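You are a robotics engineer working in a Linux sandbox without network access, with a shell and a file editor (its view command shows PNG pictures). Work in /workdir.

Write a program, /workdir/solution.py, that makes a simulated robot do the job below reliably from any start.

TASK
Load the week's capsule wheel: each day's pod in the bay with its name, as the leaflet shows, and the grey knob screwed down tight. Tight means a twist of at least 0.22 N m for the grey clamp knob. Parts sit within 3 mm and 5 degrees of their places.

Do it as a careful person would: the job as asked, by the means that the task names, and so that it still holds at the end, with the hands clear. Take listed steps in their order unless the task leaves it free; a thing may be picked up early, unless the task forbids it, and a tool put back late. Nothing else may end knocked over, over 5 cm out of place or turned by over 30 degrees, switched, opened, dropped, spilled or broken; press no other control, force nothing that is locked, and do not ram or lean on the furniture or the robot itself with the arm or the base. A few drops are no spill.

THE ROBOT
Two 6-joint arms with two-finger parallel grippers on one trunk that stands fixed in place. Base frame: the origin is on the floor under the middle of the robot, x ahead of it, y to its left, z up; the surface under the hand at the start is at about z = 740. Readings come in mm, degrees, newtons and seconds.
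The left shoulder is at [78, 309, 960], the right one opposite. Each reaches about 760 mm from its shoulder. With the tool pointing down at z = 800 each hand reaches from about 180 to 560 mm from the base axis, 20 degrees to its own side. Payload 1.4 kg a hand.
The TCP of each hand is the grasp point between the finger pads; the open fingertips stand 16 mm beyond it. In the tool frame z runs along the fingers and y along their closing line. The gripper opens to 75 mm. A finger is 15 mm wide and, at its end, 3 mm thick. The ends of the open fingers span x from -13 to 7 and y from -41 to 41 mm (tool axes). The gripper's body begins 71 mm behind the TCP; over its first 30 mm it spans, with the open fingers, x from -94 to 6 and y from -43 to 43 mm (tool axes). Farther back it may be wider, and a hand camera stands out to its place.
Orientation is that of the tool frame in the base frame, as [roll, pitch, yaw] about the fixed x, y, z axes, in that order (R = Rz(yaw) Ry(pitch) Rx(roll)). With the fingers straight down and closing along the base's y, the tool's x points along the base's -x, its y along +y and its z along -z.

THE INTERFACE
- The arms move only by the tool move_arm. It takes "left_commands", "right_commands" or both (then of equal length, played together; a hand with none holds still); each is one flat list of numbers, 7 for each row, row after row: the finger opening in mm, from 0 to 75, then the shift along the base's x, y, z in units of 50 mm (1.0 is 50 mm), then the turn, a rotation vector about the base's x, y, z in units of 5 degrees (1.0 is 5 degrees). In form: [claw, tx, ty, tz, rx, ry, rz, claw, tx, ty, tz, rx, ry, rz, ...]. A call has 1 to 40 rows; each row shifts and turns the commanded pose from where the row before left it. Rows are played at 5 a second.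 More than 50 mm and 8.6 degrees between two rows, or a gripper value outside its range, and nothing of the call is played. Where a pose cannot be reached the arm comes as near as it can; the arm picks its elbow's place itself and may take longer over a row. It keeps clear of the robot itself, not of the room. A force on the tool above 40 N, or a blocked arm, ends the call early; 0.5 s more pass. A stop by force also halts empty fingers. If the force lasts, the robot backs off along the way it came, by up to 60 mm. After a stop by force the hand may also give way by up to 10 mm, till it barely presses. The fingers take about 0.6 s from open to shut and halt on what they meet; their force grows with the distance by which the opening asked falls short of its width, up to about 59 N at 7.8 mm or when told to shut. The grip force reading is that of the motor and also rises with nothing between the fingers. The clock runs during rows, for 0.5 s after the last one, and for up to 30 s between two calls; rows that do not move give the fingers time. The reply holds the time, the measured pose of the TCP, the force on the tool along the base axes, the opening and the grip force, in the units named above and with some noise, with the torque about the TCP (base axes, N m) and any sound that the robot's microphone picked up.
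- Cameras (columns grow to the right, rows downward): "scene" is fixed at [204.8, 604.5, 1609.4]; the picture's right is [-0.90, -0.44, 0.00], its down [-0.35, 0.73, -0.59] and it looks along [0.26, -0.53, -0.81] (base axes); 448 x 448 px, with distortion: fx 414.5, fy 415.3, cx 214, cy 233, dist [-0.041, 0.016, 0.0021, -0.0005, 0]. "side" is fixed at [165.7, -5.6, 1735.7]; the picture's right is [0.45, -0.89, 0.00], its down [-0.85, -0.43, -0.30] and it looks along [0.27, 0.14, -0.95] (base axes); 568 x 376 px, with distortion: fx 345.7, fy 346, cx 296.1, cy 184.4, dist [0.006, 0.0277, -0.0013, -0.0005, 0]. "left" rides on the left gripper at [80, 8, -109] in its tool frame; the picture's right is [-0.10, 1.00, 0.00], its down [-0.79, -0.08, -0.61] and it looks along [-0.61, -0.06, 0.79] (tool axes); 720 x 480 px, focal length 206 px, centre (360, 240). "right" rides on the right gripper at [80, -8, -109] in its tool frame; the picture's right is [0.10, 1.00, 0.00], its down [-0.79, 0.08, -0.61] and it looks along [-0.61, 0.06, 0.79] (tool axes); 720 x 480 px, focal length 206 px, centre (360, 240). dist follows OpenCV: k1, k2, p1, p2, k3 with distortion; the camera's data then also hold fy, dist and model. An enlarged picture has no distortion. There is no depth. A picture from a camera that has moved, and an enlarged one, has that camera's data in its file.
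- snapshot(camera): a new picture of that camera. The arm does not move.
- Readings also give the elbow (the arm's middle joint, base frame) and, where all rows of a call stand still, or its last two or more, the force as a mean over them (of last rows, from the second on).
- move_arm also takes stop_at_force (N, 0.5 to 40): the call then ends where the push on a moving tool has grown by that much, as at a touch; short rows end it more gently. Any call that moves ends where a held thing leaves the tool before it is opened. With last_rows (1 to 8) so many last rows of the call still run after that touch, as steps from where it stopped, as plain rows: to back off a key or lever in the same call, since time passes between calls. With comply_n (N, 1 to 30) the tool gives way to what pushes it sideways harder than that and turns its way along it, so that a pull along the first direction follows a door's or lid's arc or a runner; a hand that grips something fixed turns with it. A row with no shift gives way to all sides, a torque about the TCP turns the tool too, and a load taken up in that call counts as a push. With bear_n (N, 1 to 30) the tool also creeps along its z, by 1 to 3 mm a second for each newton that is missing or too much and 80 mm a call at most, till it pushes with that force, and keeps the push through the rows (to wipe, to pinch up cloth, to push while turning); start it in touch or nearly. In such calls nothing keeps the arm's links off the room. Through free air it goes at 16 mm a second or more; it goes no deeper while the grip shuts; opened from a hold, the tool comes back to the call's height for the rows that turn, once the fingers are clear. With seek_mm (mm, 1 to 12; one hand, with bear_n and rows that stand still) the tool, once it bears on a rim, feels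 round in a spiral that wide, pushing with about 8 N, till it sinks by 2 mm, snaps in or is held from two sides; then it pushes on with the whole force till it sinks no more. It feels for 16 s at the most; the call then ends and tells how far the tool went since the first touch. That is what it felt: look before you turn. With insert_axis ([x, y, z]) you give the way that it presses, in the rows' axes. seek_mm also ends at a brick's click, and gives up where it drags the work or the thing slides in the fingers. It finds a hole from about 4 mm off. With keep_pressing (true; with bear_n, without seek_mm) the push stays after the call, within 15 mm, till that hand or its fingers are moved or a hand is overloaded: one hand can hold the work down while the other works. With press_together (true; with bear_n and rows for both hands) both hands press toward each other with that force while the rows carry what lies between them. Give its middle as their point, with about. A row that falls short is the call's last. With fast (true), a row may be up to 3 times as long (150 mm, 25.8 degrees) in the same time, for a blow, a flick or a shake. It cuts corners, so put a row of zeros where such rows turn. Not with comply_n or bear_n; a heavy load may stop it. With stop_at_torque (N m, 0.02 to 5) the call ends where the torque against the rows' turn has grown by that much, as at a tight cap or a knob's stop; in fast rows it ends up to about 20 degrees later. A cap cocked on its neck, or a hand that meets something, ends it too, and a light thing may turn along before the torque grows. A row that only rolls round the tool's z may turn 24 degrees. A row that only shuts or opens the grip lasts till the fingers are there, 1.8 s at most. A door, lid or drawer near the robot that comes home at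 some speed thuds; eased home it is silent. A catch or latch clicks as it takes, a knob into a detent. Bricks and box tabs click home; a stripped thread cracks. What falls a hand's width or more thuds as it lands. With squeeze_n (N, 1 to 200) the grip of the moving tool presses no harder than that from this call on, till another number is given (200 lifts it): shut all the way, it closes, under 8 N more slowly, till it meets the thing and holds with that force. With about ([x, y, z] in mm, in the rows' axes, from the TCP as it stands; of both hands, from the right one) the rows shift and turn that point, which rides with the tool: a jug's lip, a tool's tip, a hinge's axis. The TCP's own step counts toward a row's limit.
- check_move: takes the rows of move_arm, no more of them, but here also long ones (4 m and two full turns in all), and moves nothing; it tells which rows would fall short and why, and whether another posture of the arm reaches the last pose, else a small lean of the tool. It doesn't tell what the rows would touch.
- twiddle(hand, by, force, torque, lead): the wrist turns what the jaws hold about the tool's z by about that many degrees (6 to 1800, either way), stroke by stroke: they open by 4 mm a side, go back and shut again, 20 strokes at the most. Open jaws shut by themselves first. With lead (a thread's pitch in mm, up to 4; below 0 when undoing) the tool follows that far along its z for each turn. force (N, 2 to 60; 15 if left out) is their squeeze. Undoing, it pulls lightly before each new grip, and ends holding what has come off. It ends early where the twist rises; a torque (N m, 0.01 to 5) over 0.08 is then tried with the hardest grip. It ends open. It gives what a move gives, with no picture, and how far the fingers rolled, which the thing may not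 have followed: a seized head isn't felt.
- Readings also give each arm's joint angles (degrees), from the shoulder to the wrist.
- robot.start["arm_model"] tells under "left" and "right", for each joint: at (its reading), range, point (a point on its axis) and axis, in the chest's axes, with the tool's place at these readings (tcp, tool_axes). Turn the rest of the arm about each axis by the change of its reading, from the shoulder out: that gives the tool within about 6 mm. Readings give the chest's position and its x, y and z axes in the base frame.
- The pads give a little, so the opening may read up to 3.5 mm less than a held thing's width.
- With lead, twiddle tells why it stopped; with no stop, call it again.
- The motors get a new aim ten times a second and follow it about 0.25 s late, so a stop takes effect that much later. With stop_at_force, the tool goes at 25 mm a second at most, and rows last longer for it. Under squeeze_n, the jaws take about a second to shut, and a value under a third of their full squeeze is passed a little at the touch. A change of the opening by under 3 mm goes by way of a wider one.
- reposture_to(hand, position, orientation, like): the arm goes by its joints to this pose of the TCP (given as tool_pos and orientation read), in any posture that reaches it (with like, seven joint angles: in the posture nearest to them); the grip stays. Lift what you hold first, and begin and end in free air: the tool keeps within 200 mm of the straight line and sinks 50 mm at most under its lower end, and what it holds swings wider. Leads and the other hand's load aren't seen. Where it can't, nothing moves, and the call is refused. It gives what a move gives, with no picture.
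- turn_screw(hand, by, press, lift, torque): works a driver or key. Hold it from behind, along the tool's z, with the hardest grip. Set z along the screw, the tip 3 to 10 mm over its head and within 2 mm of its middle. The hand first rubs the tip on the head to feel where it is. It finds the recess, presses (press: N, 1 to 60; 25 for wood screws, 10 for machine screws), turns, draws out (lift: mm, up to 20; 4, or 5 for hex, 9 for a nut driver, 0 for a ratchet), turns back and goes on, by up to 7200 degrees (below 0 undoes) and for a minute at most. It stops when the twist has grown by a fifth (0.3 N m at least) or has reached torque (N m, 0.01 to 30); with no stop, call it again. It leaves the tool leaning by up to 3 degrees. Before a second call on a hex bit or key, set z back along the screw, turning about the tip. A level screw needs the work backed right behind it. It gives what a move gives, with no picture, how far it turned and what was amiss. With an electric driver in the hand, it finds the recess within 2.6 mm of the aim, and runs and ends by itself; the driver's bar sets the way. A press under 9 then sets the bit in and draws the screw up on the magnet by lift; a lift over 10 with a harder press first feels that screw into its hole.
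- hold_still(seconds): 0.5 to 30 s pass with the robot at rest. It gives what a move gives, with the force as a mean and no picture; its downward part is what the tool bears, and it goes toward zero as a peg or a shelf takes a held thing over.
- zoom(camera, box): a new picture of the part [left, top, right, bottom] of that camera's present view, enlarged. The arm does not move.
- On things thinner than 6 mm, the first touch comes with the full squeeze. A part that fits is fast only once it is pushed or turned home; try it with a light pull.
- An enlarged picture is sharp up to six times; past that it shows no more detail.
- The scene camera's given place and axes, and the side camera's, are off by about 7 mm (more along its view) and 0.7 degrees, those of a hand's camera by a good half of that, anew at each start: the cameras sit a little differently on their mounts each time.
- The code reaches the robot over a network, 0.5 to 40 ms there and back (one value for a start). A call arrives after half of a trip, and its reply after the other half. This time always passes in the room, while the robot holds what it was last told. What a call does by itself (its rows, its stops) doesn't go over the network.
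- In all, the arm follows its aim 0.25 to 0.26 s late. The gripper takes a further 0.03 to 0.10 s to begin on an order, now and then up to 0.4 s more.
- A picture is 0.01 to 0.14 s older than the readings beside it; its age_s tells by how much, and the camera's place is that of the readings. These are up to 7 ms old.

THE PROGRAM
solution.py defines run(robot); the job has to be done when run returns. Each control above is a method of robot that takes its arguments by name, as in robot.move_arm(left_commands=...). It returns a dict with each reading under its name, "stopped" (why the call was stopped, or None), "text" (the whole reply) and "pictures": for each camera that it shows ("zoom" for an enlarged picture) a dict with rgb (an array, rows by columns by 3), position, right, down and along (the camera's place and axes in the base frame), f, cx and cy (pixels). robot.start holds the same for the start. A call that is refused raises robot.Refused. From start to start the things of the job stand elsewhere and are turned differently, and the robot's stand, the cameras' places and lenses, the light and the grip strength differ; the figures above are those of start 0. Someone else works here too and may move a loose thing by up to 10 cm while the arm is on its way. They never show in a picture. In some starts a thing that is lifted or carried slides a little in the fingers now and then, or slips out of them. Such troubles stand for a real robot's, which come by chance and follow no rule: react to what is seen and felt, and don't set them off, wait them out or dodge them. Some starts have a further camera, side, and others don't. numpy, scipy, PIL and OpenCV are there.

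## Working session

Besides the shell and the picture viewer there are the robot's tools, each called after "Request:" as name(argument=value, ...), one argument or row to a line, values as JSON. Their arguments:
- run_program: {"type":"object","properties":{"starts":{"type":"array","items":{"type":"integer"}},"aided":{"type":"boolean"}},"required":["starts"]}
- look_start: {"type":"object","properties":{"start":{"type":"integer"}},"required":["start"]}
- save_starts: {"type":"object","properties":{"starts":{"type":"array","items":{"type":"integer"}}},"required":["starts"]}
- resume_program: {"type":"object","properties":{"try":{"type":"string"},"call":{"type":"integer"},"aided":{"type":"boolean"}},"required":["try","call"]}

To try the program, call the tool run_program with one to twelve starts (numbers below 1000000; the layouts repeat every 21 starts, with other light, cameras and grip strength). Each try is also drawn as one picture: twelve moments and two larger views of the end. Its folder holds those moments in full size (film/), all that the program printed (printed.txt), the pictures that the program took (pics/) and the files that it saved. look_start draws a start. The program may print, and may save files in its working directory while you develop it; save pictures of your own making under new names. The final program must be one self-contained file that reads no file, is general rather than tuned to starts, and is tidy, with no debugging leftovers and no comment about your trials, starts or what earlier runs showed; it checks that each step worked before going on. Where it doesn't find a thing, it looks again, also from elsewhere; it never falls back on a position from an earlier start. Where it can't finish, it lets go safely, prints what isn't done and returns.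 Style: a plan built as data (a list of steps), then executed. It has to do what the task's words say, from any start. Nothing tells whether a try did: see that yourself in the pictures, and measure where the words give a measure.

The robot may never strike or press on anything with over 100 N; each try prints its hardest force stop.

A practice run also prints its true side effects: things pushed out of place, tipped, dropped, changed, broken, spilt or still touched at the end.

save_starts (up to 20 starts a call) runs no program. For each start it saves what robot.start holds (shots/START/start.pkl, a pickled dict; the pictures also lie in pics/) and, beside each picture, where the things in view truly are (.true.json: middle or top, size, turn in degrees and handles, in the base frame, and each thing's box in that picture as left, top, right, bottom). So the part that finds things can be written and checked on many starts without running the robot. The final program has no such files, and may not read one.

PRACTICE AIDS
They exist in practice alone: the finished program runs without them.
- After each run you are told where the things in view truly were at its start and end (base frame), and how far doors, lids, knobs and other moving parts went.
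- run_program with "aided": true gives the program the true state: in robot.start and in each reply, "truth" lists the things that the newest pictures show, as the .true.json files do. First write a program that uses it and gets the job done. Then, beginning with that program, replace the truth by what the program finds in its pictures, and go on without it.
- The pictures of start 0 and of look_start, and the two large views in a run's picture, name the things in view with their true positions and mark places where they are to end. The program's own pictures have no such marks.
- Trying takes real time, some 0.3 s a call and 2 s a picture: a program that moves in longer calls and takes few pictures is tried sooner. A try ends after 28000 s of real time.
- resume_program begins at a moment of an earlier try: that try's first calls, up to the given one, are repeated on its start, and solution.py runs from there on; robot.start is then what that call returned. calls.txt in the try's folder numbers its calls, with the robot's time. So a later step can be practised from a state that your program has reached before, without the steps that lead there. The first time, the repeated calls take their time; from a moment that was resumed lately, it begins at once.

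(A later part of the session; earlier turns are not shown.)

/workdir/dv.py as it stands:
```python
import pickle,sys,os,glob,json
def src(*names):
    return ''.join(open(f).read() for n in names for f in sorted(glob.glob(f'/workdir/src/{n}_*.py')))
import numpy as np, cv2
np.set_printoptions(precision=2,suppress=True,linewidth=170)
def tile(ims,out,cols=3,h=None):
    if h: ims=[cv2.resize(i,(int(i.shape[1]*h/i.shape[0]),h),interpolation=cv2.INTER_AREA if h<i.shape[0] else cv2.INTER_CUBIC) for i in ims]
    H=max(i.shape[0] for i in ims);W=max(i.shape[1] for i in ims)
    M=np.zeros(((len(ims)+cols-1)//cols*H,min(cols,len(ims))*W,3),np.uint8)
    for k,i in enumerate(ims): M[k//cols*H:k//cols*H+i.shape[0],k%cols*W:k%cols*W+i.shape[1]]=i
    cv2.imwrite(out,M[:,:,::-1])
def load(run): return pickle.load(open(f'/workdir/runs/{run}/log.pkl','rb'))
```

```bash
cd /workdir; cat t15.py t16.py t13.py t_plan.py; cat rp.py | head -80
```

```text
from rp import *
import rp
runname,n,method=sys.argv[1],int(sys.argv[2]),sys.argv[3]; ns=eval(sys.argv[4])
rec=records(runname); R=Replay(rec,max(ns)+1)
R.last=max(j for j in range(n+1) if rec[j][0] not in('zoom','snapshot')); R.i=n; R.hold_still=lambda seconds: rec[R.last][2]
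job=restore(R,f'runs/{runname}/state_{n}.pkl')
if len(sys.argv)<7: rp.log=lambda *a:None
keep={}
_f=rp.fit_edges
def fe(*x):
    f=_f(*x); e=rp.FITS[-1]
    if e[0] in ns and (e[0] not in keep or f.share>=keep[e[0]][2].share): keep[e[0]]=e
    return f
rp.fit_edges=fe
try: exec(method)
except (End,Setback) as e: print('ended',e)
tile([drawn(*keep[n]) if n in keep else list(big(rec[n][2])['pictures'].values())[0]['rgb'] for n in ns if rec[n][0] in('zoom','snapshot')],'v/a.png',int(sys.argv[5]) if len(sys.argv)>5 else 3,360)
from rp import *
import rp
rp.log=lambda *a:None
np.set_printoptions(precision=0)
for runname in ('025_start0','024_start3','024_start9','025_start12','025_start1'):
    import re
    n=int(re.search(r'\[(\d+) \d+s\] > tighten',open(f'runs/{runname}/log.txt').read())[1])
    rec=records(runname); R=Replay(rec)
    R.last=max(j for j in range(n+1) if rec[j][0] not in('zoom','snapshot')); R.i=n; R.hold_still=lambda seconds: rec[R.last][2]
    job=restore(R,f'runs/{runname}/state_{n}.pkl')
    arm,grip,a,b=job.best_swing(); print(runname,a,b,180-tilt_of(grip),arm.errors[arm.ZERO].round(1).tolist(),np.sqrt(np.diag(arm.doubt))[arm.ZERO].round(1).tolist())
    hs=np.linspace(a,b,7); print(np.array([arm.joints_for(T@grip) for T in pose(45*UP,turn(2,hs))]).T)
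from rp import *
import rp,re
out=[]
rp.log=lambda *a: out.append(' '.join(map(str,a)))
for runname in sys.argv[1:]:
    rec=records(runname)
    for m in re.finditer(r'\[(\d+) \d+s\] > (seat (\S+)|mount)',open(f'runs/{runname}/log.txt').read()):
        n=int(m[1]); R=Replay(rec)
        R.last=max(j for j in range(n+1) if rec[j][0] not in('zoom','snapshot')); R.i=n; R.hold_still=lambda seconds: rec[R.last][2]
        job=restore(R,f'runs/{runname}/state_{n}.pkl'); out.clear()
        job.take_lookouts(job.LOOKOUTS[0]); sc=job.scene
        arms=[a for a in job.arms if job.get_bearings(a)]
        sc.search(arms,[p for p in sc.parts if not p.placed])
        print(runname[4:],n,[o for o in out if 'UNS' in o],[o.split('->')[1].count(',')+1 for o in out if 'check_bays' in o],' '.join(f'{p.name[:3]}:{p.certainty:.2f}/t{tilt_of(p.pose):.0f}' if p.certainty else p.name[:3]+':NONE' for p in sc.parts if not p.placed),sum('measure' in o for o in out))
from dv import *
exec(src(*'abcefghijk'))
import time
DAYS=['red','orange','yellow','green','blue','purple','pink']
WH={0:(550,110),15:(500,110),17:(550,160)}
class Rb: pass
def setup(s,zero=None):
    d=pickle.load(open(f'shots/{s}/start.pkl','rb'));T={}
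    for f in glob.glob(f'shots/{s}/pics/*.true.json'):
        for t in json.load(open(f))['things']:
            if any(w in t['name'] for w in('shirt','cloth','bag','mat','towel','sock')): continue
            T[t['name'].split()[0]]=t
    W=np.r_[T['pod']['centre'][:2] if 'pod' in T else WH[s],752.]
    r=Rb(); r.start=d; w=Worker(r)
    for a in w.arms:
        a.base=pose(-W)
        if zero is not None: a.errors[a.ZERO]=zero.normal(0,1.5,6)
    for p,c in zip(w.scene.pods,DAYS):
        t=T[c];p.pose=pose(t['centre']-W,turn(2,t['yaw']-90)@turn(1,90 if t['tilt']>60 else 0))
        if 0<t['tilt']<60:p.pose[2,3]=14
    w.scene.knob.pose=pose(T['grey']['centre']-W-[0,0,11])
    return w,W
if __name__=='__main__':
  for s in (map(int,sys.argv[1:]) if sys.argv[1:] else range(21)):
    w,W=setup(s); out=[];t0=time.time()
    for p in w.scene.parts:
        txt=p.name[:3]+':'
        for k in range(5):
            t=w.plan(p)
            if t is None: txt+='NONE!!>'; break
            txt+=f"{t.arm.side[0]}{int(t.width)}/{int(round(180-tilt_of(p.pose@t.grip)))}"
            if t.final:
                tool=t.target@t.grip; txt+=(f"lean{int(round(tilt_of(t.target)))}" if tilt_of(t.target)>1 else '')+f"r{t.arm.room(tool):.0f}v{np.degrees(np.arccos(tool[2,:3]@unit(t.arm.mount[:3,3]))):.0f}"
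            txt+='>'; p.pose=t.target
            if t.final: break
        out.append(txt[:-1]); p.pose=getattr(p,'goal',p.pose); p.placed=True
    print(s,W[:2].astype(int),' '.join(out),round(time.time()-t0),flush=True)
from dv import *
OFFLINE=True
exec(src(*'abcefghijklm')); exec(open('/workdir/exp/dev.py').read())
def big(r):
    r=dict(r); r['pictures']={k:dict(v,rgb=cv2.imdecode(v['rgb'],1)) for k,v in r.get('pictures',{}).items()}; return r
def records(run):
    f=open(glob.glob(f'/workdir/runs/{run}*/rec.pkl')[0] if not os.path.exists(f'/workdir/runs/{run}') else f'/workdir/runs/{run}/rec.pkl','rb'); out=[]
    while True:
        try: out.append(pickle.load(f))
        except EOFError: return out
class End(BaseException): pass
class Replay:
    Refused=KeyError
    def __init__(s,rec,stop=None): s.rec=rec; s.i=0; s.start=big(rec[0][2]); s.stop=stop or len(rec); s.last=0
    def segment(s):
        j=s.last+1
        while j<len(s.rec) and s.rec[j][0] in('zoom','snapshot'): yield j; j+=1
    def give(s,j):
        s.i=j; NOW[:]=j,s.rec[j][2].get('clock',0)
        if j>=s.stop: raise End
        return big(s.rec[j][2])
    def snapshot(s,camera):
        js=[j for j in s.segment() if s.rec[j][0]=='snapshot' and s.rec[j][1]['camera']==camera]
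        if not js: js=[j for j in range(s.last,0,-1) if s.rec[j][0]=='snapshot' and s.rec[j][1]['camera']==camera]; print('(old snapshot)')
        return s.give(next((j for j in js if j>s.i),js[0]))
    def zoom(s,camera,box):
        js=[j for j in s.segment() if s.rec[j][0]=='zoom' and s.rec[j][1]['camera']==camera]
        d=lambda j:np.abs(np.array(s.rec[j][1]['box'])-box).max()/(box[2]-box[0])
        j=min(js,key=lambda j:d(j)+.01*(j<=s.i)) if js else None
        if j is not None and d(j)<.25: return s.give(j)
        print('(made-up zoom)'); r=s.snapshot(camera); p=dict(r['pictures'][camera]); k=720/(box[2]-box[0])
        p['rgb']=cv2.warpAffine(p['rgb'],np.array([[k,0,-k*box[0]+(k-1)/2],[0,k,-k*box[1]+(k-1)/2]]),(720,480),flags=cv2.INTER_CUBIC); p['f']*=k; p['cx']=(p['cx']-box[0])*k; p['cy']=(p['cy']-box[1])*k
        return dict(r,pictures={'zoom':p})
    def __getattr__(s,name):
        def call(**k):
            j=max([s.last,*s.segment()])+1
            if j>=len(s.rec): raise End
            s.last=j; return s.give(j)
        return call
FITS=[]
exec(open("/workdir/exp/traces.py").read()) if 0 else None
_fit=fit_edges
def fit_edges(view,guess,edges_of,blockers,*a):
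    f=_fit(view,guess,edges_of,blockers,*a); FITS.append((NOW[0],view,f,edges_of,blockers,guess)); del FITS[:-60]; return f
def drawn(n,view,f,edges_of,blockers,guess=None):
    im=view.rgb.astype(np.uint8).copy(); E=edges_of(inv(f.pose)[:3,3]).seen(view,f.pose,blockers)
    for u in view.pixels(apply(f.pose,E.points)): cv2.circle(im,tuple(int(round(a*16)) for a in u),20,(0,255,255),-1,cv2.LINE_AA,4)
    cv2.putText(im,f'{n} {f.share:.2f}/{f.count}',(8,30),0,1,(255,0,255),2); return im
def sheet(first=0,last=1e9,cols=3,h=320):
    best={}
    for e in FITS:
        if first<=e[0]<=last and (e[0] not in best or e[2].share>=best[e[0]][2].share): best[e[0]]=e
    tile([drawn(*e) for e in best.values()],'/workdir/v/a.png',cols,h)
def pics(rec,ns,cols=3,h=320): tile([list(big(rec[n][2])['pictures'].values())[0]['rgb'] for n in ns],'/workdir/v/a.png',cols,h)
```

```bash
cd /workdir; sed -n 570,645p runs/025_start0/log.txt | cut -c1-200; python t16.py; cat runs/025_start0/printed.txt | tail -5 | cut -c1-300
```

```text
[425 468s]    next_transfer True -> <left cla w30 slant20 room30 FINAL> 
[425 468s] > pick <left cla w30 slant20 room30 FINAL>
[426 473s]    trim [-0.5  0.   0.6 -0.2 -0.   0. ]
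[426 473s]    travel right [-256.4 -548.9  268. ] h-178.0 t160.0 -> None 
[427 476s]    trim [-0.8  0.4  2.   0.1 -0.1 -0.2]
[427 476s]    travel left [ 29.9 213.9  63.8] h-135.0 t159.7 -> None 
[428 476s]    measure left cla -> [ 33.9 220.6  -0.1] h-0.0 t0.2 fit0.89/150 [0.  2.6 0.4 0.  0.1 0. ] 
[430 479s]    approach miss [ 0.1 -0.2  0.1  0.1  0.1  0.1]
[431 479s]    measure left cla -> [ 33.7 220.2   0. ] h0.0 t0.1 fit0.84/112 [-0.3 -0.4  0.1 -0.   0.1  0. ] 
[434 482s]    measure left cla -> [ 32.7 219.5  36.5] h-0.0 t0.6 fit0.88/109 [ 0.   0.1 -0.1 -0.1  0.2  0. ] 
[434 482s]    next_transfer True -> <left cla w30 slant20 room29 FINAL> 
[434 482s] > fit_in [ 0.  0. 49.] h-45.0 t0.0 7.00
[434 482s] saved
[435 485s]    trim [ 1.7 -2.   3.5 -0.1 -0.7 -0.2]
[435 485s]    travel left [ -5.5  -0.  109.3] h-180.0 t160.0 -> None 
[436 485s]    learn left fit0.92/122 [ 0.  -0.8 -0.3 -0.1  0.  -0.2]
[437 485s]    measure left cla -> [ 1.8 -1.3 89.9] h-45.1 t0.5 fit0.90/111 [-0.1 -0.   0.1  0.   0.1  0. ] 
[439 489s]    approach miss [-1.3  0.9 -3.2  0.3  0.6 -0.1]
[440 489s]    learn left fit1.00/112 [ 0.9  1.3 -0.  -0.1  0.   0.1]
[440 489s]    held at [-2.8 -0.2  7.7  0.3  0.7  0. ] F [0.1 0.  0.5]
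[442 493s]    approach miss [-1.9  1.5 -1.8  0.4  0.3  0.2]
[443 493s]    learn left fit1.00/115 [-0.4  0.1 -0.1 -0.1  0.1 -0.1]
[443 493s]    held at [-1.1  0.9 11.6  0.2 -0.2 -0. ] F [0.1 0.2 0.7]
[445 497s]    approach miss [-1.   1.7 -2.3  0.1  0.4  0.1]
[446 497s]    learn left fit0.99/117 [ 0.5  0.3  0.  -0.1 -0.  -0. ]
[446 497s]    held at [-0.3  0.1 10.4 -0.2  0.1 -0. ] F [ 3.6 -2.2  0.4]
[448 499s]    learn left fit0.97/112 [-0.  -0.5 -0.4 -0.   0.1 -0. ]
[448 499s]    held at [ 0.2  0.4  2.8 -0.2 -0.  -0. ] F [ 0.6 -1.1 -0.9]
[450 500s]    learn left fit1.00/117 [-0.5 -0.2 -0.  -0.2  0.1 -0. ]
[450 500s]    held at [ 0.1  0.1  0.3 -0.3 -0.1 -0. ] F [ 2.4 -1.9  3.7]
[451 503s]    stroke -45>-105 h42.3 M [-11.  19.   3.] F [1.3 0.3 3.1] w30.7 
[451 503s] > release 9.00
[453 506s] > tighten
[453 506s] saved
[453 506s]    best_swing -> [left,[-6.6  0.  24.4] h180.0 t150.0,55.00,-95.00] 
[454 513s]    trim [ 6.3 -2.3 30.7 -1.  -2.8  0. ]
[454 513s]    travel left [ -3.8  -5.4 103.6] h-125.0 t150.0 -> None 
[455 513s]    learn left fit0.99/111 [ 0.9 -0.4 -0.4  0.4  0.  -0. ]
[456 513s]    measure left cla -> [ 0.2  0.1 49.1] h-104.4 t0.0 fit0.98/117 [ 0.2  0.1 -0.1 -0.  -0.   0. ] 
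[456 513s]    knob_height left -> 49.05 
[458 517s]    approach miss [-7.1  2.7 -1.6  0.5  1.5 -0.2]
[460 524s]    stroke 55>-95 h41.1 M [33. 62.  5.] F [ 3.9 -1.1  5.4] w28.8 
[463 531s]    stroke -93>55 h50.1 M [-2. 23.  1.] F [12.2 -6.5  3.7] w53.5 
[464 531s]    learn left fit0.98/95 [ 0.1  2.2 -1.3  0.2  0.3 -3.1]
[465 531s]    measure left cla -> [ 0.1  0.1 48.8] h-104.4 t0.2 fit0.94/124 [ 0.1  0.1 -0.2 -0.1  0.1  0. ] 
[465 531s]    knob_height left -> 48.81 
[467 535s]    approach miss [-1.4  0.8 -1.3  0.   0.5  0.1]
[469 542s]    stroke 55>-95 h40.8 M [22. 53.  3.] F [-0.4  1.   4.7] w28.8 
[472 549s]    stroke -93>55 h49.8 M [ 0.  8. -1.] F [ 1.3 -0.3  1.3] w54.0 
[473 549s]    learn left fit0.91/103 [ 1.5  0.   0.7  0.  -0.2  0. ]
[474 549s]    measure left cla -> [ 0.1  0.1 48.9] h-104.4 t0.2 fit0.95/127 [ 0.1  0.1  0.1 -0.1  0.1  0. ] 
[474 549s]    knob_height left -> 48.87 
[476 553s]    approach miss [ 0.   0.2 -2.1  0.   0.6  0.1]
[478 560s]    stroke 55>-95 h40.9 M [28. 64.  1.] F [ 8.4 -2.   6.9] w29.9 
[481 568s]    stroke -92>55 h49.9 M [-10.   7.  -1.] F [ 2.1 -0.9  1. ] w54.1 
[482 568s] SETBACK in knob_height the wheel is not where it was
[482 568s] > recover
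[482 568s] > tighten
[482 568s] saved
[482 568s]    best_swing -> [left,[-6.6  0.  24.4] h180.0 t150.0,55.00,-90.00] 
[483 570s]    trim [-0.8  1.  -8.7  0.   0.4  0.2]
[483 570s]    travel left [ -3.8  -5.4 103.3] h-125.0 t150.0 -> None 
[484 570s]    learn left fit0.90/62 [ 4.3  2.5  0.8  1.3 -1.  -1.9]
[485 570s]    measure left cla -> [ 0.3  0.5 49.1] h-104.4 t0.3 fit0.95/145 [ 0.3  0.5  0.2 -0.3  0.  -0. ] 
[485 570s]    knob_height left -> 49.06 
[487 574s]    approach miss [ 0.4  0.7 -2.  -0.1  0.2 -0.1]
[489 581s]    stroke 55>-90 h41.1 M [10. 61.  5.] F [9.1 0.  4.8] w29.8 
[492 588s]    stroke -87>55 h50.1 M [-4. -6. -1.] F [-10.8   5.8   0.6] w54.2 
[493 588s]    learn left fit0.95/81 [ 1.9  2.  -0.3 -0.1  0.1 -3.5]
[494 588s]    measure left cla -> [ 0.1  0.1 48.3] h-104.4 t0.3 fit0.95/126 [ 0.1  0.1 -0.8 -0.3  0.1  0. ] 
[494 588s]    knob_height left -> 48.30 
[496 595s]    stroke 55>-90 h40.3 M [-14.  61.  15.] F [11.4 -1.6  3.5] w30.9 
[499 602s]    stroke -84>55 h49.3 M [-6.  1. -6.] F [-4.7  2.9 -0.1] w53.8 
[500 602s] SETBACK in knob_height the wheel is not where it was
[500 602s] > recover
[500 602s] > tighten
025_start0 50.0 -90.0 30.0 [-0.0, 0.3, -0.2, -2.5, 0.0, -1.1] [1.4, 0.2, 0.2, 0.1, 0.1, 0.5]
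[[-26. -25. -23. -21. -18. -17. -16.]
 [ 65.  54.  49.  47.  48.  54.  64.]
 [ 42.  64.  74.  78.  75.  64.  43.]
 [ 68.  45.  32.  28.  32.  44.  66.]
 [-29. -23. -13.  -0.  12.  23.  29.]
 [-73. -47. -22.   0.  23.  47.  73.]]
024_start3 40.0 -90.0 35.0 [-0.0, -0.1, 0.0, -2.0, -0.8, -2.2] [1.1, 0.2, 0.3, 0.2, 0.1, 0.5]
[[-32. -31. -28. -26. -23. -21. -19.]
 [ 67.  54.  49.  47.  48.  54.  65.]
 [ 39.  65.  76.  80.  77.  66.  43.]
 [ 64.  39.  25.  20.  24.  37.  61.]
 [-32. -25. -13.   0.  14.  26.  34.]
 [-67. -41. -19.   1.  22.  44.  69.]]
024_start9 62.5 -87.5 10.000000000000028 [-0.1, -0.6, -0.2, -0.6, -2.0, 1.0] [1.4, 0.2, 0.2, 0.1, 0.1, 0.5]
[[ -8.  -8.  -9.  -9. -10. -10. -11.]
 [ 60.  60.  60.  60.  60.  60.  60.]
 [ 50.  50.  50.  50.  50.  50.  50.]
 [ 68.  64.  62.  61.  62.  65.  69.]
 [ -7.  -5.  -2.   2.   6.  10.  11.]
 [-72. -47. -23.   1.  25.  50.  75.]]
025_start12 50.0 -100.0 14.999999999999972 [2.0, 0.5, -0.8, -3.2, -0.4, -1.4] [1.1, 0.2, 0.2, 0.1, 0.1, 0.5]
[[-28. -28. -28. -28. -27. -27. -27.]
 [ 65.  61.  59.  58.  59.  61.  65.]
 [ 40.  48.  52.  54.  53.  48.  41.]
 [ 75.  66.  59.  57.  59.  65.  74.]
 [-14. -11.  -6.   0.   6.  12.  15.]
 [-76. -51. -26.  -1.  23.  48.  74.]]
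025_start1 50.0 -100.0 0.0 [-1.8, 0.2, -0.6, 3.1, -0.7, 1.2] [0.6, 0.2, 0.2, 0.1, 0.1, 0.5]
[[-19. -20. -22. -23. -25. -27. -28.]
 [ 54.  59.  63.  64.  62.  59.  54.]
 [ 61.  52.  44.  41.  45.  52.  61.]
 [ 62.  67.  70.  71.  70.  66.  62.]
 [  1.   1.   1.   1.   1.   1.   1.]
 [-70. -47. -23.  -0.  23.  46.  70.]]
Setback in 'screw the knob down tight': the wheel is not where it was
Setback in 'screw the knob down tight': the wheel is not where it was
Setback in 'screw the knob down tight': the wheel is not where it was
Setback in 'screw the knob down tight': the wheel is not where it was
Not done: screw the knob down tight
```

```bash
cd /workdir; for r in 025_start1 025_start12 025_start7; do echo == $r; sed -n '/> tighten/,$p' runs/$r/log.txt | grep -E "learn|knob_h|best_sw|careful|stroke" | awk '!/stroke/ || /[0-9]>.*/ ' | grep -vE "stroke -?[0-9]+>-?[0-9]+ h1[0-9]" | cut -c1-150 | head -60; done
```

```text
== 025_start1
[485 586s]    best_swing -> [left,[-3.  0. 27.] h180.0 t180.0,50.00,-100.00] 
[487 592s]    learn left fit1.00/117 [ 0.3 -0.4 -0.3 -0.1  0.2 -0.1]
[488 592s]    knob_height left -> 48.82 
[492 602s]    stroke 50>-100 h40.8 M [ 8. 38.  7.] F [ 0.2 -0.5  2.3] w30.6 
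[495 609s]    stroke -101>50 h49.8 M [ 3.  5. -1.] F [ 3.1 -1.2  0. ] w53.8 
[496 609s]    learn left fit1.00/113 [ 0.7  1.2  0.8 -0.1 -0.   0.1]
[497 609s]    knob_height left -> 48.63 
[499 617s]    stroke 50>-100 h40.6 M [-1. 47.  7.] F [ 3.4 -0.2  2.6] w28.8 
[502 624s]    stroke -100>50 h49.6 M [-7.  9. -5.] F [12.5 -4.8  0.2] w53.8 
[503 624s]    learn left fit0.99/112 [ 0.2 -0.5  0.5  0.  -0.1  0.1]
[504 624s]    knob_height left -> 48.04 
[506 632s]    stroke 50>-100 h40.0 M [-2. 12.  1.] F [-2.   1.   1.1] w30.4 
[509 639s]    stroke -101>50 h49.0 M [-3.  5. -4.] F [ 6.1 -2.3  0.4] w54.5 
[510 639s]    learn left fit1.00/130 [-1.  -0.  -0.1 -0.   0.1 -0.6]
[511 639s]    knob_height left -> 47.40 
[513 646s]    stroke 50>-100 h39.4 M [10. 52.  5.] F [ 3.  -2.   1.9] w30.6 
[516 653s]    stroke -99>50 h48.4 M [2. 7. 4.] F [ 2.9 -1.9 -0.3] w53.7 
[517 653s]    learn left fit0.99/111 [-0.1  0.3  0.  -0.1  0.1  0. ]
[518 653s]    knob_height left -> 46.98 
[520 661s]    stroke 50>-100 h39.0 M [ 5. 22.  4.] F [0.3 0.  1.9] w28.8 
[523 668s]    stroke -100>50 h48.0 M [4. 2. 0.] F [ 3.7 -1.8  0. ] w53.7 
[524 668s]    learn left fit1.00/111 [-0.1  0.5  0.  -0.   0.  -0.1]
[525 668s]    knob_height left -> 46.34 
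[527 676s]    stroke 50>-100 h38.3 M [ -9. -30.   3.] F [ 1.7 -0.8  1.5] w30.4 
[530 683s]    stroke -100>50 h47.3 M [-1.  8. -3.] F [ 4.1 -0.9 -1. ] w54.7 
[531 683s]    learn left fit1.00/114 [-0.1  0.1 -0.3  0.   0.1 -0.6]
[532 683s]    knob_height left -> 45.86 
[534 690s]    stroke 50>-100 h37.9 M [16. 56.  6.] F [0.2 0.1 3.3] w30.7 
[537 697s]    stroke -100>50 h46.9 M [ 1.  2. -2.] F [ 4.5 -3.2 -1.4] w53.7 
[538 697s]    learn left fit1.00/111 [ 0.1  0.5  0.1  0.  -0.   0. ]
[539 697s]    knob_height left -> 45.42 
[541 705s]    stroke 50>-100 h37.4 M [ 6. 52.  2.] F [ 3.7 -1.1  2.5] w28.6 
[544 713s]    stroke -100>50 h46.4 M [ 1. 11.  0.] F [ 2.5 -2.3  2.6] w53.7 
[545 713s]    learn left fit1.00/111 [ 0.3  0.3 -0.2 -0.  -0.  -0.1]
[546 713s]    knob_height left -> 44.85 
[548 720s]    stroke 50>-100 h36.9 M [-19.  -6.   3.] F [ 3.5 -2.4  3. ] w30.4 
[551 728s]    stroke -99>50 h45.9 M [-4.  3.  1.] F [ 3.6 -2.4 -0.2] w54.3 
[552 728s]    learn left fit0.92/133 [-0.6 -0.8  0.2  0.   0.  -0.2]
[553 728s]    knob_height left -> 44.49 
[555 735s]    stroke 50>-100 h36.5 M [14. 56.  6.] F [ 4.1 -2.   3. ] w30.6 
[558 742s]    stroke -100>50 h45.5 M [0. 2. 1.] F [ 3.   0.2 -0.3] w53.9 
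[559 742s]    learn left fit1.00/125 [-0.4  0.3  0.4  0.1  0.1 -0.2]
[560 742s]    knob_height left -> 44.02 
[562 750s]    stroke 50>-100 h36.0 M [20. 40.  2.] F [-1.1  1.8  1.5] w29.1 
[565 757s]    stroke -100>50 h45.0 M [ 3. -1. -4.] F [ 4.  -1.3 -0.7] w53.9 
[566 757s]    learn left fit1.00/112 [ 0.1 -0.1 -0.1 -0.   0.  -0.1]
[567 757s]    knob_height left -> 43.37 
[569 765s]    stroke 50>-100 h35.4 M [-19. -33.  -2.] F [1.9 0.  1.8] w30.6 
[572 773s]    stroke -100>50 h44.4 M [-3.  3. -3.] F [ 3.4 -0.4 -1. ] w54.4 
[573 773s]    learn left fit1.00/113 [-0.3 -0.4 -0.   0.  -0.   0.2]
[574 773s]    knob_height left -> 42.85 
[576 779s]    stroke 50>-100 h34.8 M [10. 42.  9.] F [-3.1  1.7  3.2] w30.8 
[579 787s]    stroke -100>50 h43.8 M [2. 5. 0.] F [ 3.8 -0.9  0.3] w54.0 
[580 787s]    learn left fit0.96/138 [-1.  -1.3  0.  -0.   0.  -0.6]
[581 787s]    knob_height left -> 42.30 
[615 824s]    stroke -98>50 h43.3 M [ 2.  0. -3.] F [ 3.5 -1.2 -0.3] w53.8 
[616 824s]    learn left fit0.94/134 [-1.2 -1.4 -0.2  0.1  0.   0. ]
[617 824s]    knob_height left -> 41.80 
== 025_start12
[632 781s]    best_swing -> [left,[-5.  0. 26.] h180.0 t165.0,50.00,-100.00] 
[634 786s]    learn left fit0.98/158 [ 1.2 -2.2  1.1  0.2 -0.1 -0.1]
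[635 786s]    knob_height left -> 49.17 
[639 797s]    stroke 50>-100 h41.2 M [ 4. -2. -3.] F [-4.5  1.1  2.5] w29.5 
[642 804s]    stroke -99>50 h50.2 M [-1.  7. -2.] F [ 2.  -1.5  1.1] w54.5 
[643 804s]    learn left fit0.96/115 [-0.9  1.4 -0.2  0.1  0.1  0.2]
[644 804s]    knob_height left -> 48.46 
[646 812s]    stroke 50>-100 h40.5 M [ 7. 34.  2.] F [-1.6  1.2  1.9] w30.7 
[649 820s]    stroke -99>50 h49.5 M [-2.  2. -1.] F [ 3.5 -1.6  1.3] w53.7 
[650 820s]    learn left fit1.00/115 [ 0.6  0.1 -0.1  0.   0.  -0.9]
[651 820s]    knob_height left -> 47.96 
[653 829s]    stroke 50>-100 h40.0 M [29. 40.  5.] F [-3.5  1.   1.3] w29.9 
[656 836s]    stroke -98>50 h49.0 M [-15.  -1.  -4.] F [-13.7   7.8  -1.2] w54.0 
[657 836s]    learn left fit1.00/113 [ 0.6  1.8 -0.3  0.1  0.1  0.2]
[658 836s]    knob_height left -> 47.34 
[660 845s]    stroke 50>-100 h39.3 M [15. 38.  4.] F [ 2.8 -1.8  2.7] w28.7 
[663 852s]    stroke -99>50 h48.3 M [-3.  5. -1.] F [ 2.2 -0.9  0.6] w53.6 
[664 852s]    learn left fit0.98/144 [-0.5 -2.   0.3  0.  -0.1 -0.1]
[665 852s]    knob_height left -> 47.01 
[667 859s]    stroke 50>-100 h39.0 M [ 1. 16.  3.] F [ 0.5 -0.7  2.4] w30.5 
[670 866s]    stroke -98>50 h48.0 M [ 0. -2.  0.] F [-1.9  1.9 -0.2] w54.7 
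[671 866s]    learn left fit1.00/115 [ 0.1  0.7 -0.2 -0.   0.1 -0.5]
[672 866s]    knob_height left -> 46.37 
[676 877s]    stroke 50>-100 h38.4 M [-11. -15.   1.] F [ 1.6 -0.8  3.6] w30.5 
[679 884s]    stroke -99>50 h47.4 M [-8.  0. -1.] F [-7.   4.1 -0.6] w53.6 
[680 884s]    learn left fit0.98/119 [-0.1 -0.3 -0.3  0.1  0.1 -0.4]
[681 884s]    knob_height left -> 45.87 
[685 895s]    stroke 50>-100 h37.9 M [10. 27.  6.] F [-0.7 -0.1  2. ] w28.8 
[688 903s]    stroke -99>50 h46.9 M [-7. -9. -4.] F [-14.1   8.3  -1.1] w53.4 
[689 903s]    learn left fit1.00/116 [-0.  -0.3 -0.1 -0.   0.1  0.1]
[690 903s]    knob_height left -> 45.27 
[694 915s]    stroke 50>-100 h37.3 M [ 1. -2.  3.] F [0.1 0.  2.2] w30.3 
[697 922s]    stroke -99>50 h46.3 M [-1.  2. -1.] F [ 1.7 -0.2 -0.1] w54.5 
[698 922s]    learn left fit0.97/123 [ 1.2 -0.3  0.7 -0.1 -0.1 -0.7]
[699 922s]    knob_height left -> 45.00 
[701 929s]    stroke 50>-100 h37.0 M [19. 37.  5.] F [ 0.8 -1.6  3.1] w30.9 
[704 937s]    stroke -98>50 h46.0 M [-6. -8. -9.] F [-13.4   7.5  -0.9] w54.0 
[705 937s]    learn left fit1.00/115 [-0.2  0.  -0.7 -0.   0.1 -0.5]
[706 937s]    knob_height left -> 44.22 
[710 947s]    stroke 50>-100 h36.2 M [30. 39.  5.] F [ 2.  -1.6  3.4] w28.8 
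[713 955s]    stroke -99>50 h45.2 M [-4.  5.  1.] F [ 0.7 -0.2 -0.2] w53.6 
[714 955s]    learn left fit0.99/111 [ 1.8 -0.   0.2 -0.  -0.1 -1.1]
[715 955s]    knob_height left -> 43.90 
[717 962s]    stroke 50>-100 h35.9 M [ 8. -6.  8.] F [ 2.7 -2.   3.1] w29.6 
[720 970s]    stroke -98>50 h44.9 M [-8. -8.  3.] F [-13.4   8.3  -1.4] w53.7 
[721 970s]    learn left fit1.00/115 [-0.5  0.9 -0.1  0.1  0.1 -0.6]
[722 970s]    knob_height left -> 43.37 
[726 984s]    stroke 50>-100 h35.4 M [10. 27.  9.] F [-2.3  0.2  0.7] w30.5 
[729 991s]    stroke -99>50 h44.4 M [-4.  0. -4.] F [-1.8  1.5 -0.3] w53.6 
[730 991s]    learn left fit0.99/140 [-0.3 -1.   0.4  0.  -0.  -0.7]
[731 991s]    knob_height left -> 42.91 
[735 1002s]    stroke 50>-100 h34.9 M [ -3. -12.   6.] F [ 4.5 -2.5  2.1] w29.5 
[738 1009s]    stroke -99>50 h43.9 M [2. 3. 2.] F [0.1 0.2 0.5] w54.1 
[739 1009s]    learn left fit0.98/124 [-0.2 -0.7 -0.2 -0.   0.  -0.8]
[740 1009s]    knob_height left -> 42.24 
[774 1048s]    stroke -98>50 h43.2 M [  6. -10.  -5.] F [-0.7  0.2  1.1] w53.6 
[775 1048s]    learn left fit1.00/107 [ 0.   2.3 -0.4 -0.1  0.1  0.3]
[776 1048s]    knob_height left -> 41.68 
== 025_start7
[520 622s]    best_swing -> [left,[-3.  0. 27.] h180.0 t180.0,62.50,-87.50] 
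[522 628s]    learn left fit1.00/119 [ 0.6  0.9  0.4 -0.   0.1  0.2]
[523 628s]    knob_height left -> 48.71 
[527 638s]    stroke 62>-88 h40.7 M [ 8. 43.  9.] F [ 4.8 -2.2  2.7] w29.6 
[530 645s]    stroke -88>62 h49.7 M [ 1.  3. -2.] F [ 3.7 -1.1 -1. ] w54.6 
[531 645s]    learn left fit0.97/125 [-1.  -0.6  0.1  0.1 -0.  -0.8]
[532 645s]    knob_height left -> 48.31 
[534 654s]    stroke 62>-88 h40.3 M [ 1. 15. -1.] F [ 2.5 -1.   3. ] w30.1 
[537 661s]    stroke -87>62 h49.3 M [-6.  1. -2.] F [ 2.9 -0.8 -0.7] w53.7 
[538 661s]    learn left fit1.00/112 [-0.2 -0.2  0.1 -0.1 -0.   0. ]
[539 661s]    knob_height left -> 47.74 
[541 669s]    stroke 62>-88 h39.7 M [-16. -16.   2.] F [1.  0.6 3.1] w31.1 
[544 676s]    stroke -87>62 h48.7 M [ 0.  6. -3.] F [ 5.  -0.5  0.5] w53.9 
[545 676s]    learn left fit1.00/110 [ 0.2  0.1  0.2 -0.1  0.   0. ]
[546 676s]    knob_height left -> 47.30 
[548 684s]    stroke 62>-88 h39.3 M [11. 63. 10.] F [13.  -6.   3.1] w29.5 
[551 691s]    stroke -88>62 h48.3 M [-1.  3. -4.] F [ 3.1 -0.5  0.2] w53.7 
[552 691s]    learn left fit1.00/111 [-0.7  0.2 -0.2 -0.   0.1 -0.3]
[553 691s]    knob_height left -> 46.65 
[555 700s]    stroke 62>-88 h38.7 M [-15. -13.   8.] F [-7.5  0.9  2.5] w29.5 
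[558 707s]    stroke -86>62 h47.7 M [ 9.  8. -3.] F [13.6 -3.5 -1.9] w53.7 
[559 707s]    learn left fit1.00/113 [-0.2 -0.2  1.1 -0.2 -0.2  0. ]
[560 707s]    knob_height left -> 45.86 
[562 714s]    stroke 62>-88 h37.9 M [-1. 12.  8.] F [ 2.5 -1.3  3.1] w31.0 
[565 722s]    stroke -86>62 h46.9 M [-3.  5. -1.] F [ 2.8 -1.  -0.5] w53.8 
[566 722s]    learn left fit1.00/111 [-0.4  0.3 -0.7  0.1  0.1 -0.2]
[567 722s]    knob_height left -> 45.49 
[569 730s]    stroke 62>-88 h37.5 M [11. 56.  8.] F [ 4.7 -1.9  3.2] w29.8 
[572 737s]    stroke -87>62 h46.5 M [-3.  3. -3.] F [ 3.9 -0.9 -0.5] w53.9 
[573 737s]    learn left fit1.00/111 [-0.1 -0.  -0.1 -0.   0.1 -0. ]
[574 737s]    knob_height left -> 45.16 
[576 744s]    stroke 62>-88 h37.2 M [-9.  5.  4.] F [ 2.3 -1.1  2.4] w28.9 
[579 752s]    stroke -87>62 h46.2 M [-1.  5. -4.] F [ 3.4 -0.2 -0.9] w54.1 
[580 752s]    learn left fit1.00/111 [-0.2 -0.1 -0.2  0.   0.  -0.2]
[581 752s]    knob_height left -> 44.62 
[583 760s]    stroke 62>-88 h36.6 M [-4. 26.  2.] F [-1.7  0.5  1.7] w30.6 
[586 767s]    stroke -87>62 h45.6 M [-3.  2. -2.] F [ 1.  -0.8  0.2] w53.5 
[587 767s]    learn left fit1.00/117 [-0.3 -0.6 -0.1 -0.1 -0.  -0.3]
[588 767s]    knob_height left -> 44.17 
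[590 775s]    stroke 62>-88 h36.2 M [ 7. 36.  7.] F [ 3.7 -1.7  4.2] w30.5 
[593 782s]    stroke -87>62 h45.2 M [-1.  3. -5.] F [ 2.9 -1.  -0.6] w54.6 
[594 782s]    learn left fit1.00/111 [-0.3  0.1 -0.1 -0.1  0.  -0.2]
[595 782s]    knob_height left -> 43.59 
[597 792s]    stroke 62>-88 h35.6 M [13. 54.  3.] F [ 4.1 -2.3  3. ] w28.8 
[600 799s]    stroke -87>62 h44.6 M [11. 14. -6.] F [ 8.9 -2.  -0.2] w53.6 
[601 799s]    learn left fit0.91/123 [-0.7 -0.9 -0.   0.1 -0.2 -1.5]
[602 799s]    knob_height left -> 43.33 
[604 807s]    stroke 62>-88 h35.3 M [30. 19. 10.] F [11.1 -5.   3.9] w30.4 
[607 814s]    stroke -85>62 h44.3 M [ 11.   8. -14.] F [13.2 -3.8 -1.3] w53.5 
[608 814s]    learn left fit1.00/112 [-0.2 -0.   0.4 -0.2 -0.1  0.2]
[609 814s]    knob_height left -> 43.07 
[611 824s]    stroke 62>-88 h35.1 M [-10. -12.   6.] F [ 1.3 -0.8  2.9] w30.6 
[614 832s]    stroke -87>62 h44.1 M [-2.  3.  0.] F [ 4.8 -1.9 -0.3] w53.8 
[615 832s]    learn left fit0.99/110 [-0.7  0.3 -0.1 -0.  -0.  -0.3]
[616 832s]    knob_height left -> 42.13 
[650 869s]    stroke -87>62 h43.1 M [-6.  3. -2.] F [ 3.  -1.1 -0.8] w54.1 
[651 869s]    learn left fit0.99/110 [ 0.1 -0.1 -0.2 -0.   0.   0. ]
[652 869s]    knob_height left -> 41.46 
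```

```bash
cd /workdir; python t15.py 025_start0 453 'job.tighten()' '[455,464,473,482,493,500]' 3 v 2>&1 | tail -22 | cut -c1-170; cat src/e_track.py
```

```text
[453 0s] > tighten
[453 0s]    best_swing -> [left,[-6.6  0.  24.4] h180.0 t150.0,50.00,-90.00] 
[454 513s]    trim [-25.5  13.1 -10.5   4.    6.3   5. ]
[454 513s]    travel left [ -4.2  -5.1 103.6] h-130.0 t150.0 -> None 
[455 0s]    learn left fit0.99/111 [ 0.9 -0.4 -0.4  0.4  0.  -0. ]
[456 0s]    measure left cla -> [ 0.2  0.1 49.1] h-104.4 t0.0 fit0.98/117 [ 0.2  0.1 -0.1 -0.  -0.   0. ] 
[456 0s]    knob_height left -> 49.05 
[458 517s]    approach miss [-6.6  2.3 -1.6  0.6  1.5  4.8]
[460 524s]    stroke 50>-90 h41.1 M [33. 62.  5.] F [ 3.9 -1.1  5.4] w28.8 
[463 531s]    stroke -93>50 h50.1 M [-2. 23.  1.] F [12.2 -6.5  3.7] w53.5 
[464 0s]    learn left fit0.98/95 [ 0.1  2.2 -1.3  0.2  0.3 -3.1]
[465 0s]    measure left cla -> [ 0.1  0.1 48.8] h-104.4 t0.2 fit0.94/124 [ 0.1  0.1 -0.2 -0.1  0.1  0. ] 
[465 0s]    knob_height left -> 48.81 
[467 535s]    approach miss [-1.   0.4 -1.3  0.1  0.5  5.1]
[469 542s]    stroke 50>-90 h40.8 M [22. 53.  3.] F [-0.4  1.   4.7] w28.8 
[472 549s]    stroke -93>50 h49.8 M [ 0.  8. -1.] F [ 1.3 -0.3  1.3] w54.0 
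[473 0s]    learn left fit0.91/103 [ 1.5  0.   0.7  0.  -0.2  0. ]
[474 0s]    measure left cla -> [ 0.1  0.1 48.9] h-104.4 t0.2 fit0.95/127 [ 0.1  0.1  0.1 -0.1  0.1  0. ] 
[474 0s]    knob_height left -> 48.87 
[475 550s] SETBACK in tighten the fingers did not close on the knob
ended the fingers did not close on the knob
# ---------------------------------------------------------------- pictures and edge fitting

class View:
    """One picture as a pinhole view; its camera's stated pose is only roughly right."""

    def __init__(self, picture):
        rgb, self.focal = np.asarray(picture["rgb"], np.uint8), float(picture["f"])
        self.centre = np.array([picture["cx"], picture["cy"]]) - 0.5
        if picture.get("dist") is not None:
            lens = np.array([[self.focal, 0, self.centre[0]], [0, self.focal, self.centre[1]], [0, 0, 1]])
            rgb = cv2.undistort(rgb, lens, np.asarray(picture["dist"], float))
        self.rgb = rgb.astype(np.float32)
        self.size = np.array(rgb.shape[1::-1])
        axes = np.column_stack([picture["right"], picture["down"], picture["along"]])
        self.stated = pose(picture["position"], Rotation.from_matrix(axes).as_matrix())

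    def pixels(self, points):
        return points[..., :2] / np.maximum(points[..., 2:], 1e-3) * self.focal + self.centre

    def rays(self, pixels):
        flat = (np.asarray(pixels, float) - self.centre) / self.focal
        return unit(np.concatenate([flat, np.ones_like(flat[..., :1])], -1))

    def shows(self, points, border=3):
        pixels = self.pixels(points)
        return (points[..., 2] > 5) & ((pixels > border) & (pixels < self.size - 1 - border)).all(-1)

    def colours(self, pixels):
        spots = pixels.astype(np.float32).reshape(len(pixels), -1, 2)
        found = cv2.remap(self.rgb, spots, None, cv2.INTER_LINEAR, borderMode=cv2.BORDER_REPLICATE)
        return found.reshape(pixels.shape[:-1] + (3,))


def in_sight(view, points, blockers):
    """Which points the view shows past the blockers (solids with margins), all in the camera's frame."""
    keep = view.shows(points)
    for solid, margin in blockers:
        keep &= ~solid.hides(np.zeros(3), points, margin)
    return keep


class Edges:
    """Sample points on a thing's edges, each with its direction, the side that faces away
    from the face it bounds, and the kind of contrast to expect there."""

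    def __init__(self, points, tangents, outwards, kinds):
        self.points = points
        self.tangents = np.broadcast_to(tangents, points.shape)
        self.outwards = np.broadcast_to(outwards, points.shape)
        self.kinds = np.broadcast_to(kinds, len(points))

    def __getitem__(self, keep):
        return Edges(self.points[keep], self.tangents[keep], self.outwards[keep], self.kinds[keep])

    @staticmethod
    def join(parts):
        return Edges(*(np.concatenate([getattr(part, name) for part in parts])
                       for name in ("points", "tangents", "outwards", "kinds")))

    def seen(self, view, T, blockers):
        return self[in_sight(view, apply(T, self.points), blockers)]

    def project(self, view, T):
        """Pixels, outward normals in the picture, and pixels per mm."""
        points = apply(T, self.points)
        pixels = view.pixels(points)
        tangents = unit(view.pixels(apply(T, self.points + 0.2 * self.tangents)) - pixels)
        normals = tangents[:, ::-1] * [1, -1]
        outwards = view.pixels(apply(T, self.points + 0.2 * self.outwards)) - pixels
        normals *= np.where((normals * outwards).sum(-1) < 0, -1, 1)[:, None]
        return pixels, normals, view.focal / points[:, 2]


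DARKER, LIGHTER, CREASE, OUTLINE = range(4)


def edge_strength(view, edges, T, reach, blur):
    """Each sample's evidence of an edge, at steps of pixels along its normal."""
    pixels, normals, scale = edges.project(view, T)
    scale = np.median(scale)
    blur = max(1.0, blur * scale)
    pitch = max(0.5, blur / 2)
    count = int(np.ceil(max(reach * scale, 2.5) / pitch))
    steps = pitch * np.arange(-count - 5, count + 6)
    sideways = np.linspace(-1, 1, 5) * max(1.5, 0.8 * scale)
    spots = (pixels[:, None, None] + steps[:, None, None] * normals[:, None, None]
             + sideways[:, None] * (normals[:, ::-1] * [1, -1])[:, None, None])
    colours = view.colours(spots).mean(2)
    light = colours.mean(-1)
    slope = gaussian_filter1d(light, blur / pitch, axis=1, order=1) / (
        gaussian_filter1d(light, blur / pitch, axis=1) + 25)
    chroma = colours / (light[..., None] + 15)
    vivid = norm(gaussian_filter1d(chroma, blur / pitch, axis=1, order=1))
    strength = np.choose(edges.kinds[:, None], [-slope, slope, np.abs(slope), vivid + 0.3 * np.abs(slope)])
    return pixels, normals, steps[4:-4], strength[:, 4:-4] * 2.5 * blur / pitch


def match_edges(view, edges, T, reach, blur):
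    """Where the picture shows each sample's edge, with a weight from 0 to 1."""
    pixels, normals, steps, strength = edge_strength(view, edges, T, reach, blur)
    inner = strength[:, 1:-1]
    peaks = np.where((inner >= strength[:, :-2]) & (inner > strength[:, 2:]), inner, 0)
    weights = peaks / (peaks + 0.1) * (peaks > 0.025)
    best = (np.sqrt(np.maximum(peaks, 0)) * np.exp(-0.7 * (steps[1:-1] / steps[-1]) ** 2)).argmax(1)
    rows = np.arange(len(best))
    before, at, after = (strength[rows, best + i] for i in range(3))
    between = np.clip(0.5 * (before - after) / np.minimum(before - 2 * at + after, -1e-9), -1, 1)
    offsets = steps[best + 1] + between * (steps[1] - steps[0])
    return pixels + offsets[:, None] * normals, normals, weights[rows, best]


class Fit:
    """A thing's fitted pose in the camera's frame, the share of its edges that agree with it,
    and the covariance of the pose's error (a step in the thing's own axes)."""

    def __init__(self, T, share=0.0, count=0, covariance=None):
        self.pose, self.share, self.count, self.covariance = T, share, count, covariance
        self.merit = share * count ** 0.25


def known_within(spread, axes=np.eye(3)):
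    """The information in a pose that is right to within the spread, along and about these axes."""
    both = np.kron(np.eye(2), axes)
    return both @ np.diag(1 / np.square(spread)) @ both.T


def fit_edges(view, guess, edges_of, blockers, prior, reaches):
    """Refine a pose until the thing's edges lie on the picture's. The prior (in the thing's own
    axes) tells how good the guess is; each reach is how far one round searches."""
    T = guess
    for reach in reaches:
        edges = edges_of(inv(T)[:3, 3]).seen(view, T, blockers)
        edges = edges[(edges.kinds != CREASE) | (reach <= 2)]  # a crease is easily mistaken for a seam near it
        if len(edges.points) < 12:
            return Fit(guess)
        found, normals, weights = match_edges(view, edges, T, reach, reach / 8)
        for tolerance in (reach, reach / 2, reach / 3, reach / 4):
            points = apply(T, edges.points)
            scale = view.focal / points[:, 2]
            misses = ((found - view.pixels(points)) * normals).sum(-1)
            pull = np.c_[normals, -(normals * points[:, :2]).sum(-1) / points[:, 2]] * scale[:, None]
            pull = pull @ T[:3, :3]
            jacobian = np.c_[pull, np.radians(np.cross(edges.points, pull))]
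            trust = weights / (1 + (misses / np.maximum(tolerance * scale, 0.8)) ** 2) ** 2
            noise = np.maximum(1.5, 0.3 * reach * scale)
            information = jacobian.T @ (jacobian * (trust / noise ** 2)[:, None]) + prior
            drift = gap(np.eye(4), inv(guess) @ T)
            step = np.linalg.solve(information, jacobian.T @ (trust * misses / noise ** 2) - prior @ drift)
            T = T @ motion(step)
    agree = (weights > 0) & (np.abs(misses) < np.maximum(0.5 * scale, 1.2))
    return Fit(T, agree.mean(), agree.sum(), np.linalg.inv(information))


def best_shift(view, T, edges, shifts, blur):
    """The pose, among T moved by the shifts (own axes), whose edges best meet the picture's."""
    _, normals, scale = edges.project(view, T)
    sigma = max(1.0, blur * np.median(scale))
    slopes = np.gradient(np.log(cv2.GaussianBlur(view.rgb, (0, 0), sigma) + 25), axis=(1, 0))
    pixels = view.pixels(apply(T, edges.points + shifts[:, None])).astype(np.float32)
    slope = 2.5 * sigma * sum(cv2.remap(slopes[i], pixels, None, cv2.INTER_LINEAR) * normals[:, i:i + 1] for i in (0, 1))
    light = slope.mean(-1)
    strength = np.choose(edges.kinds, [-light, light, np.abs(light), np.abs(slope).max(-1)])
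    return T @ pose(shifts[(strength / (np.abs(strength) + 0.15)).sum(1).argmax()])


def grid(reach, spacing):
    steps = np.arange(-reach, reach + 1e-6, spacing)
    return np.array([(x, y, 0) for x in steps for y in steps])
```

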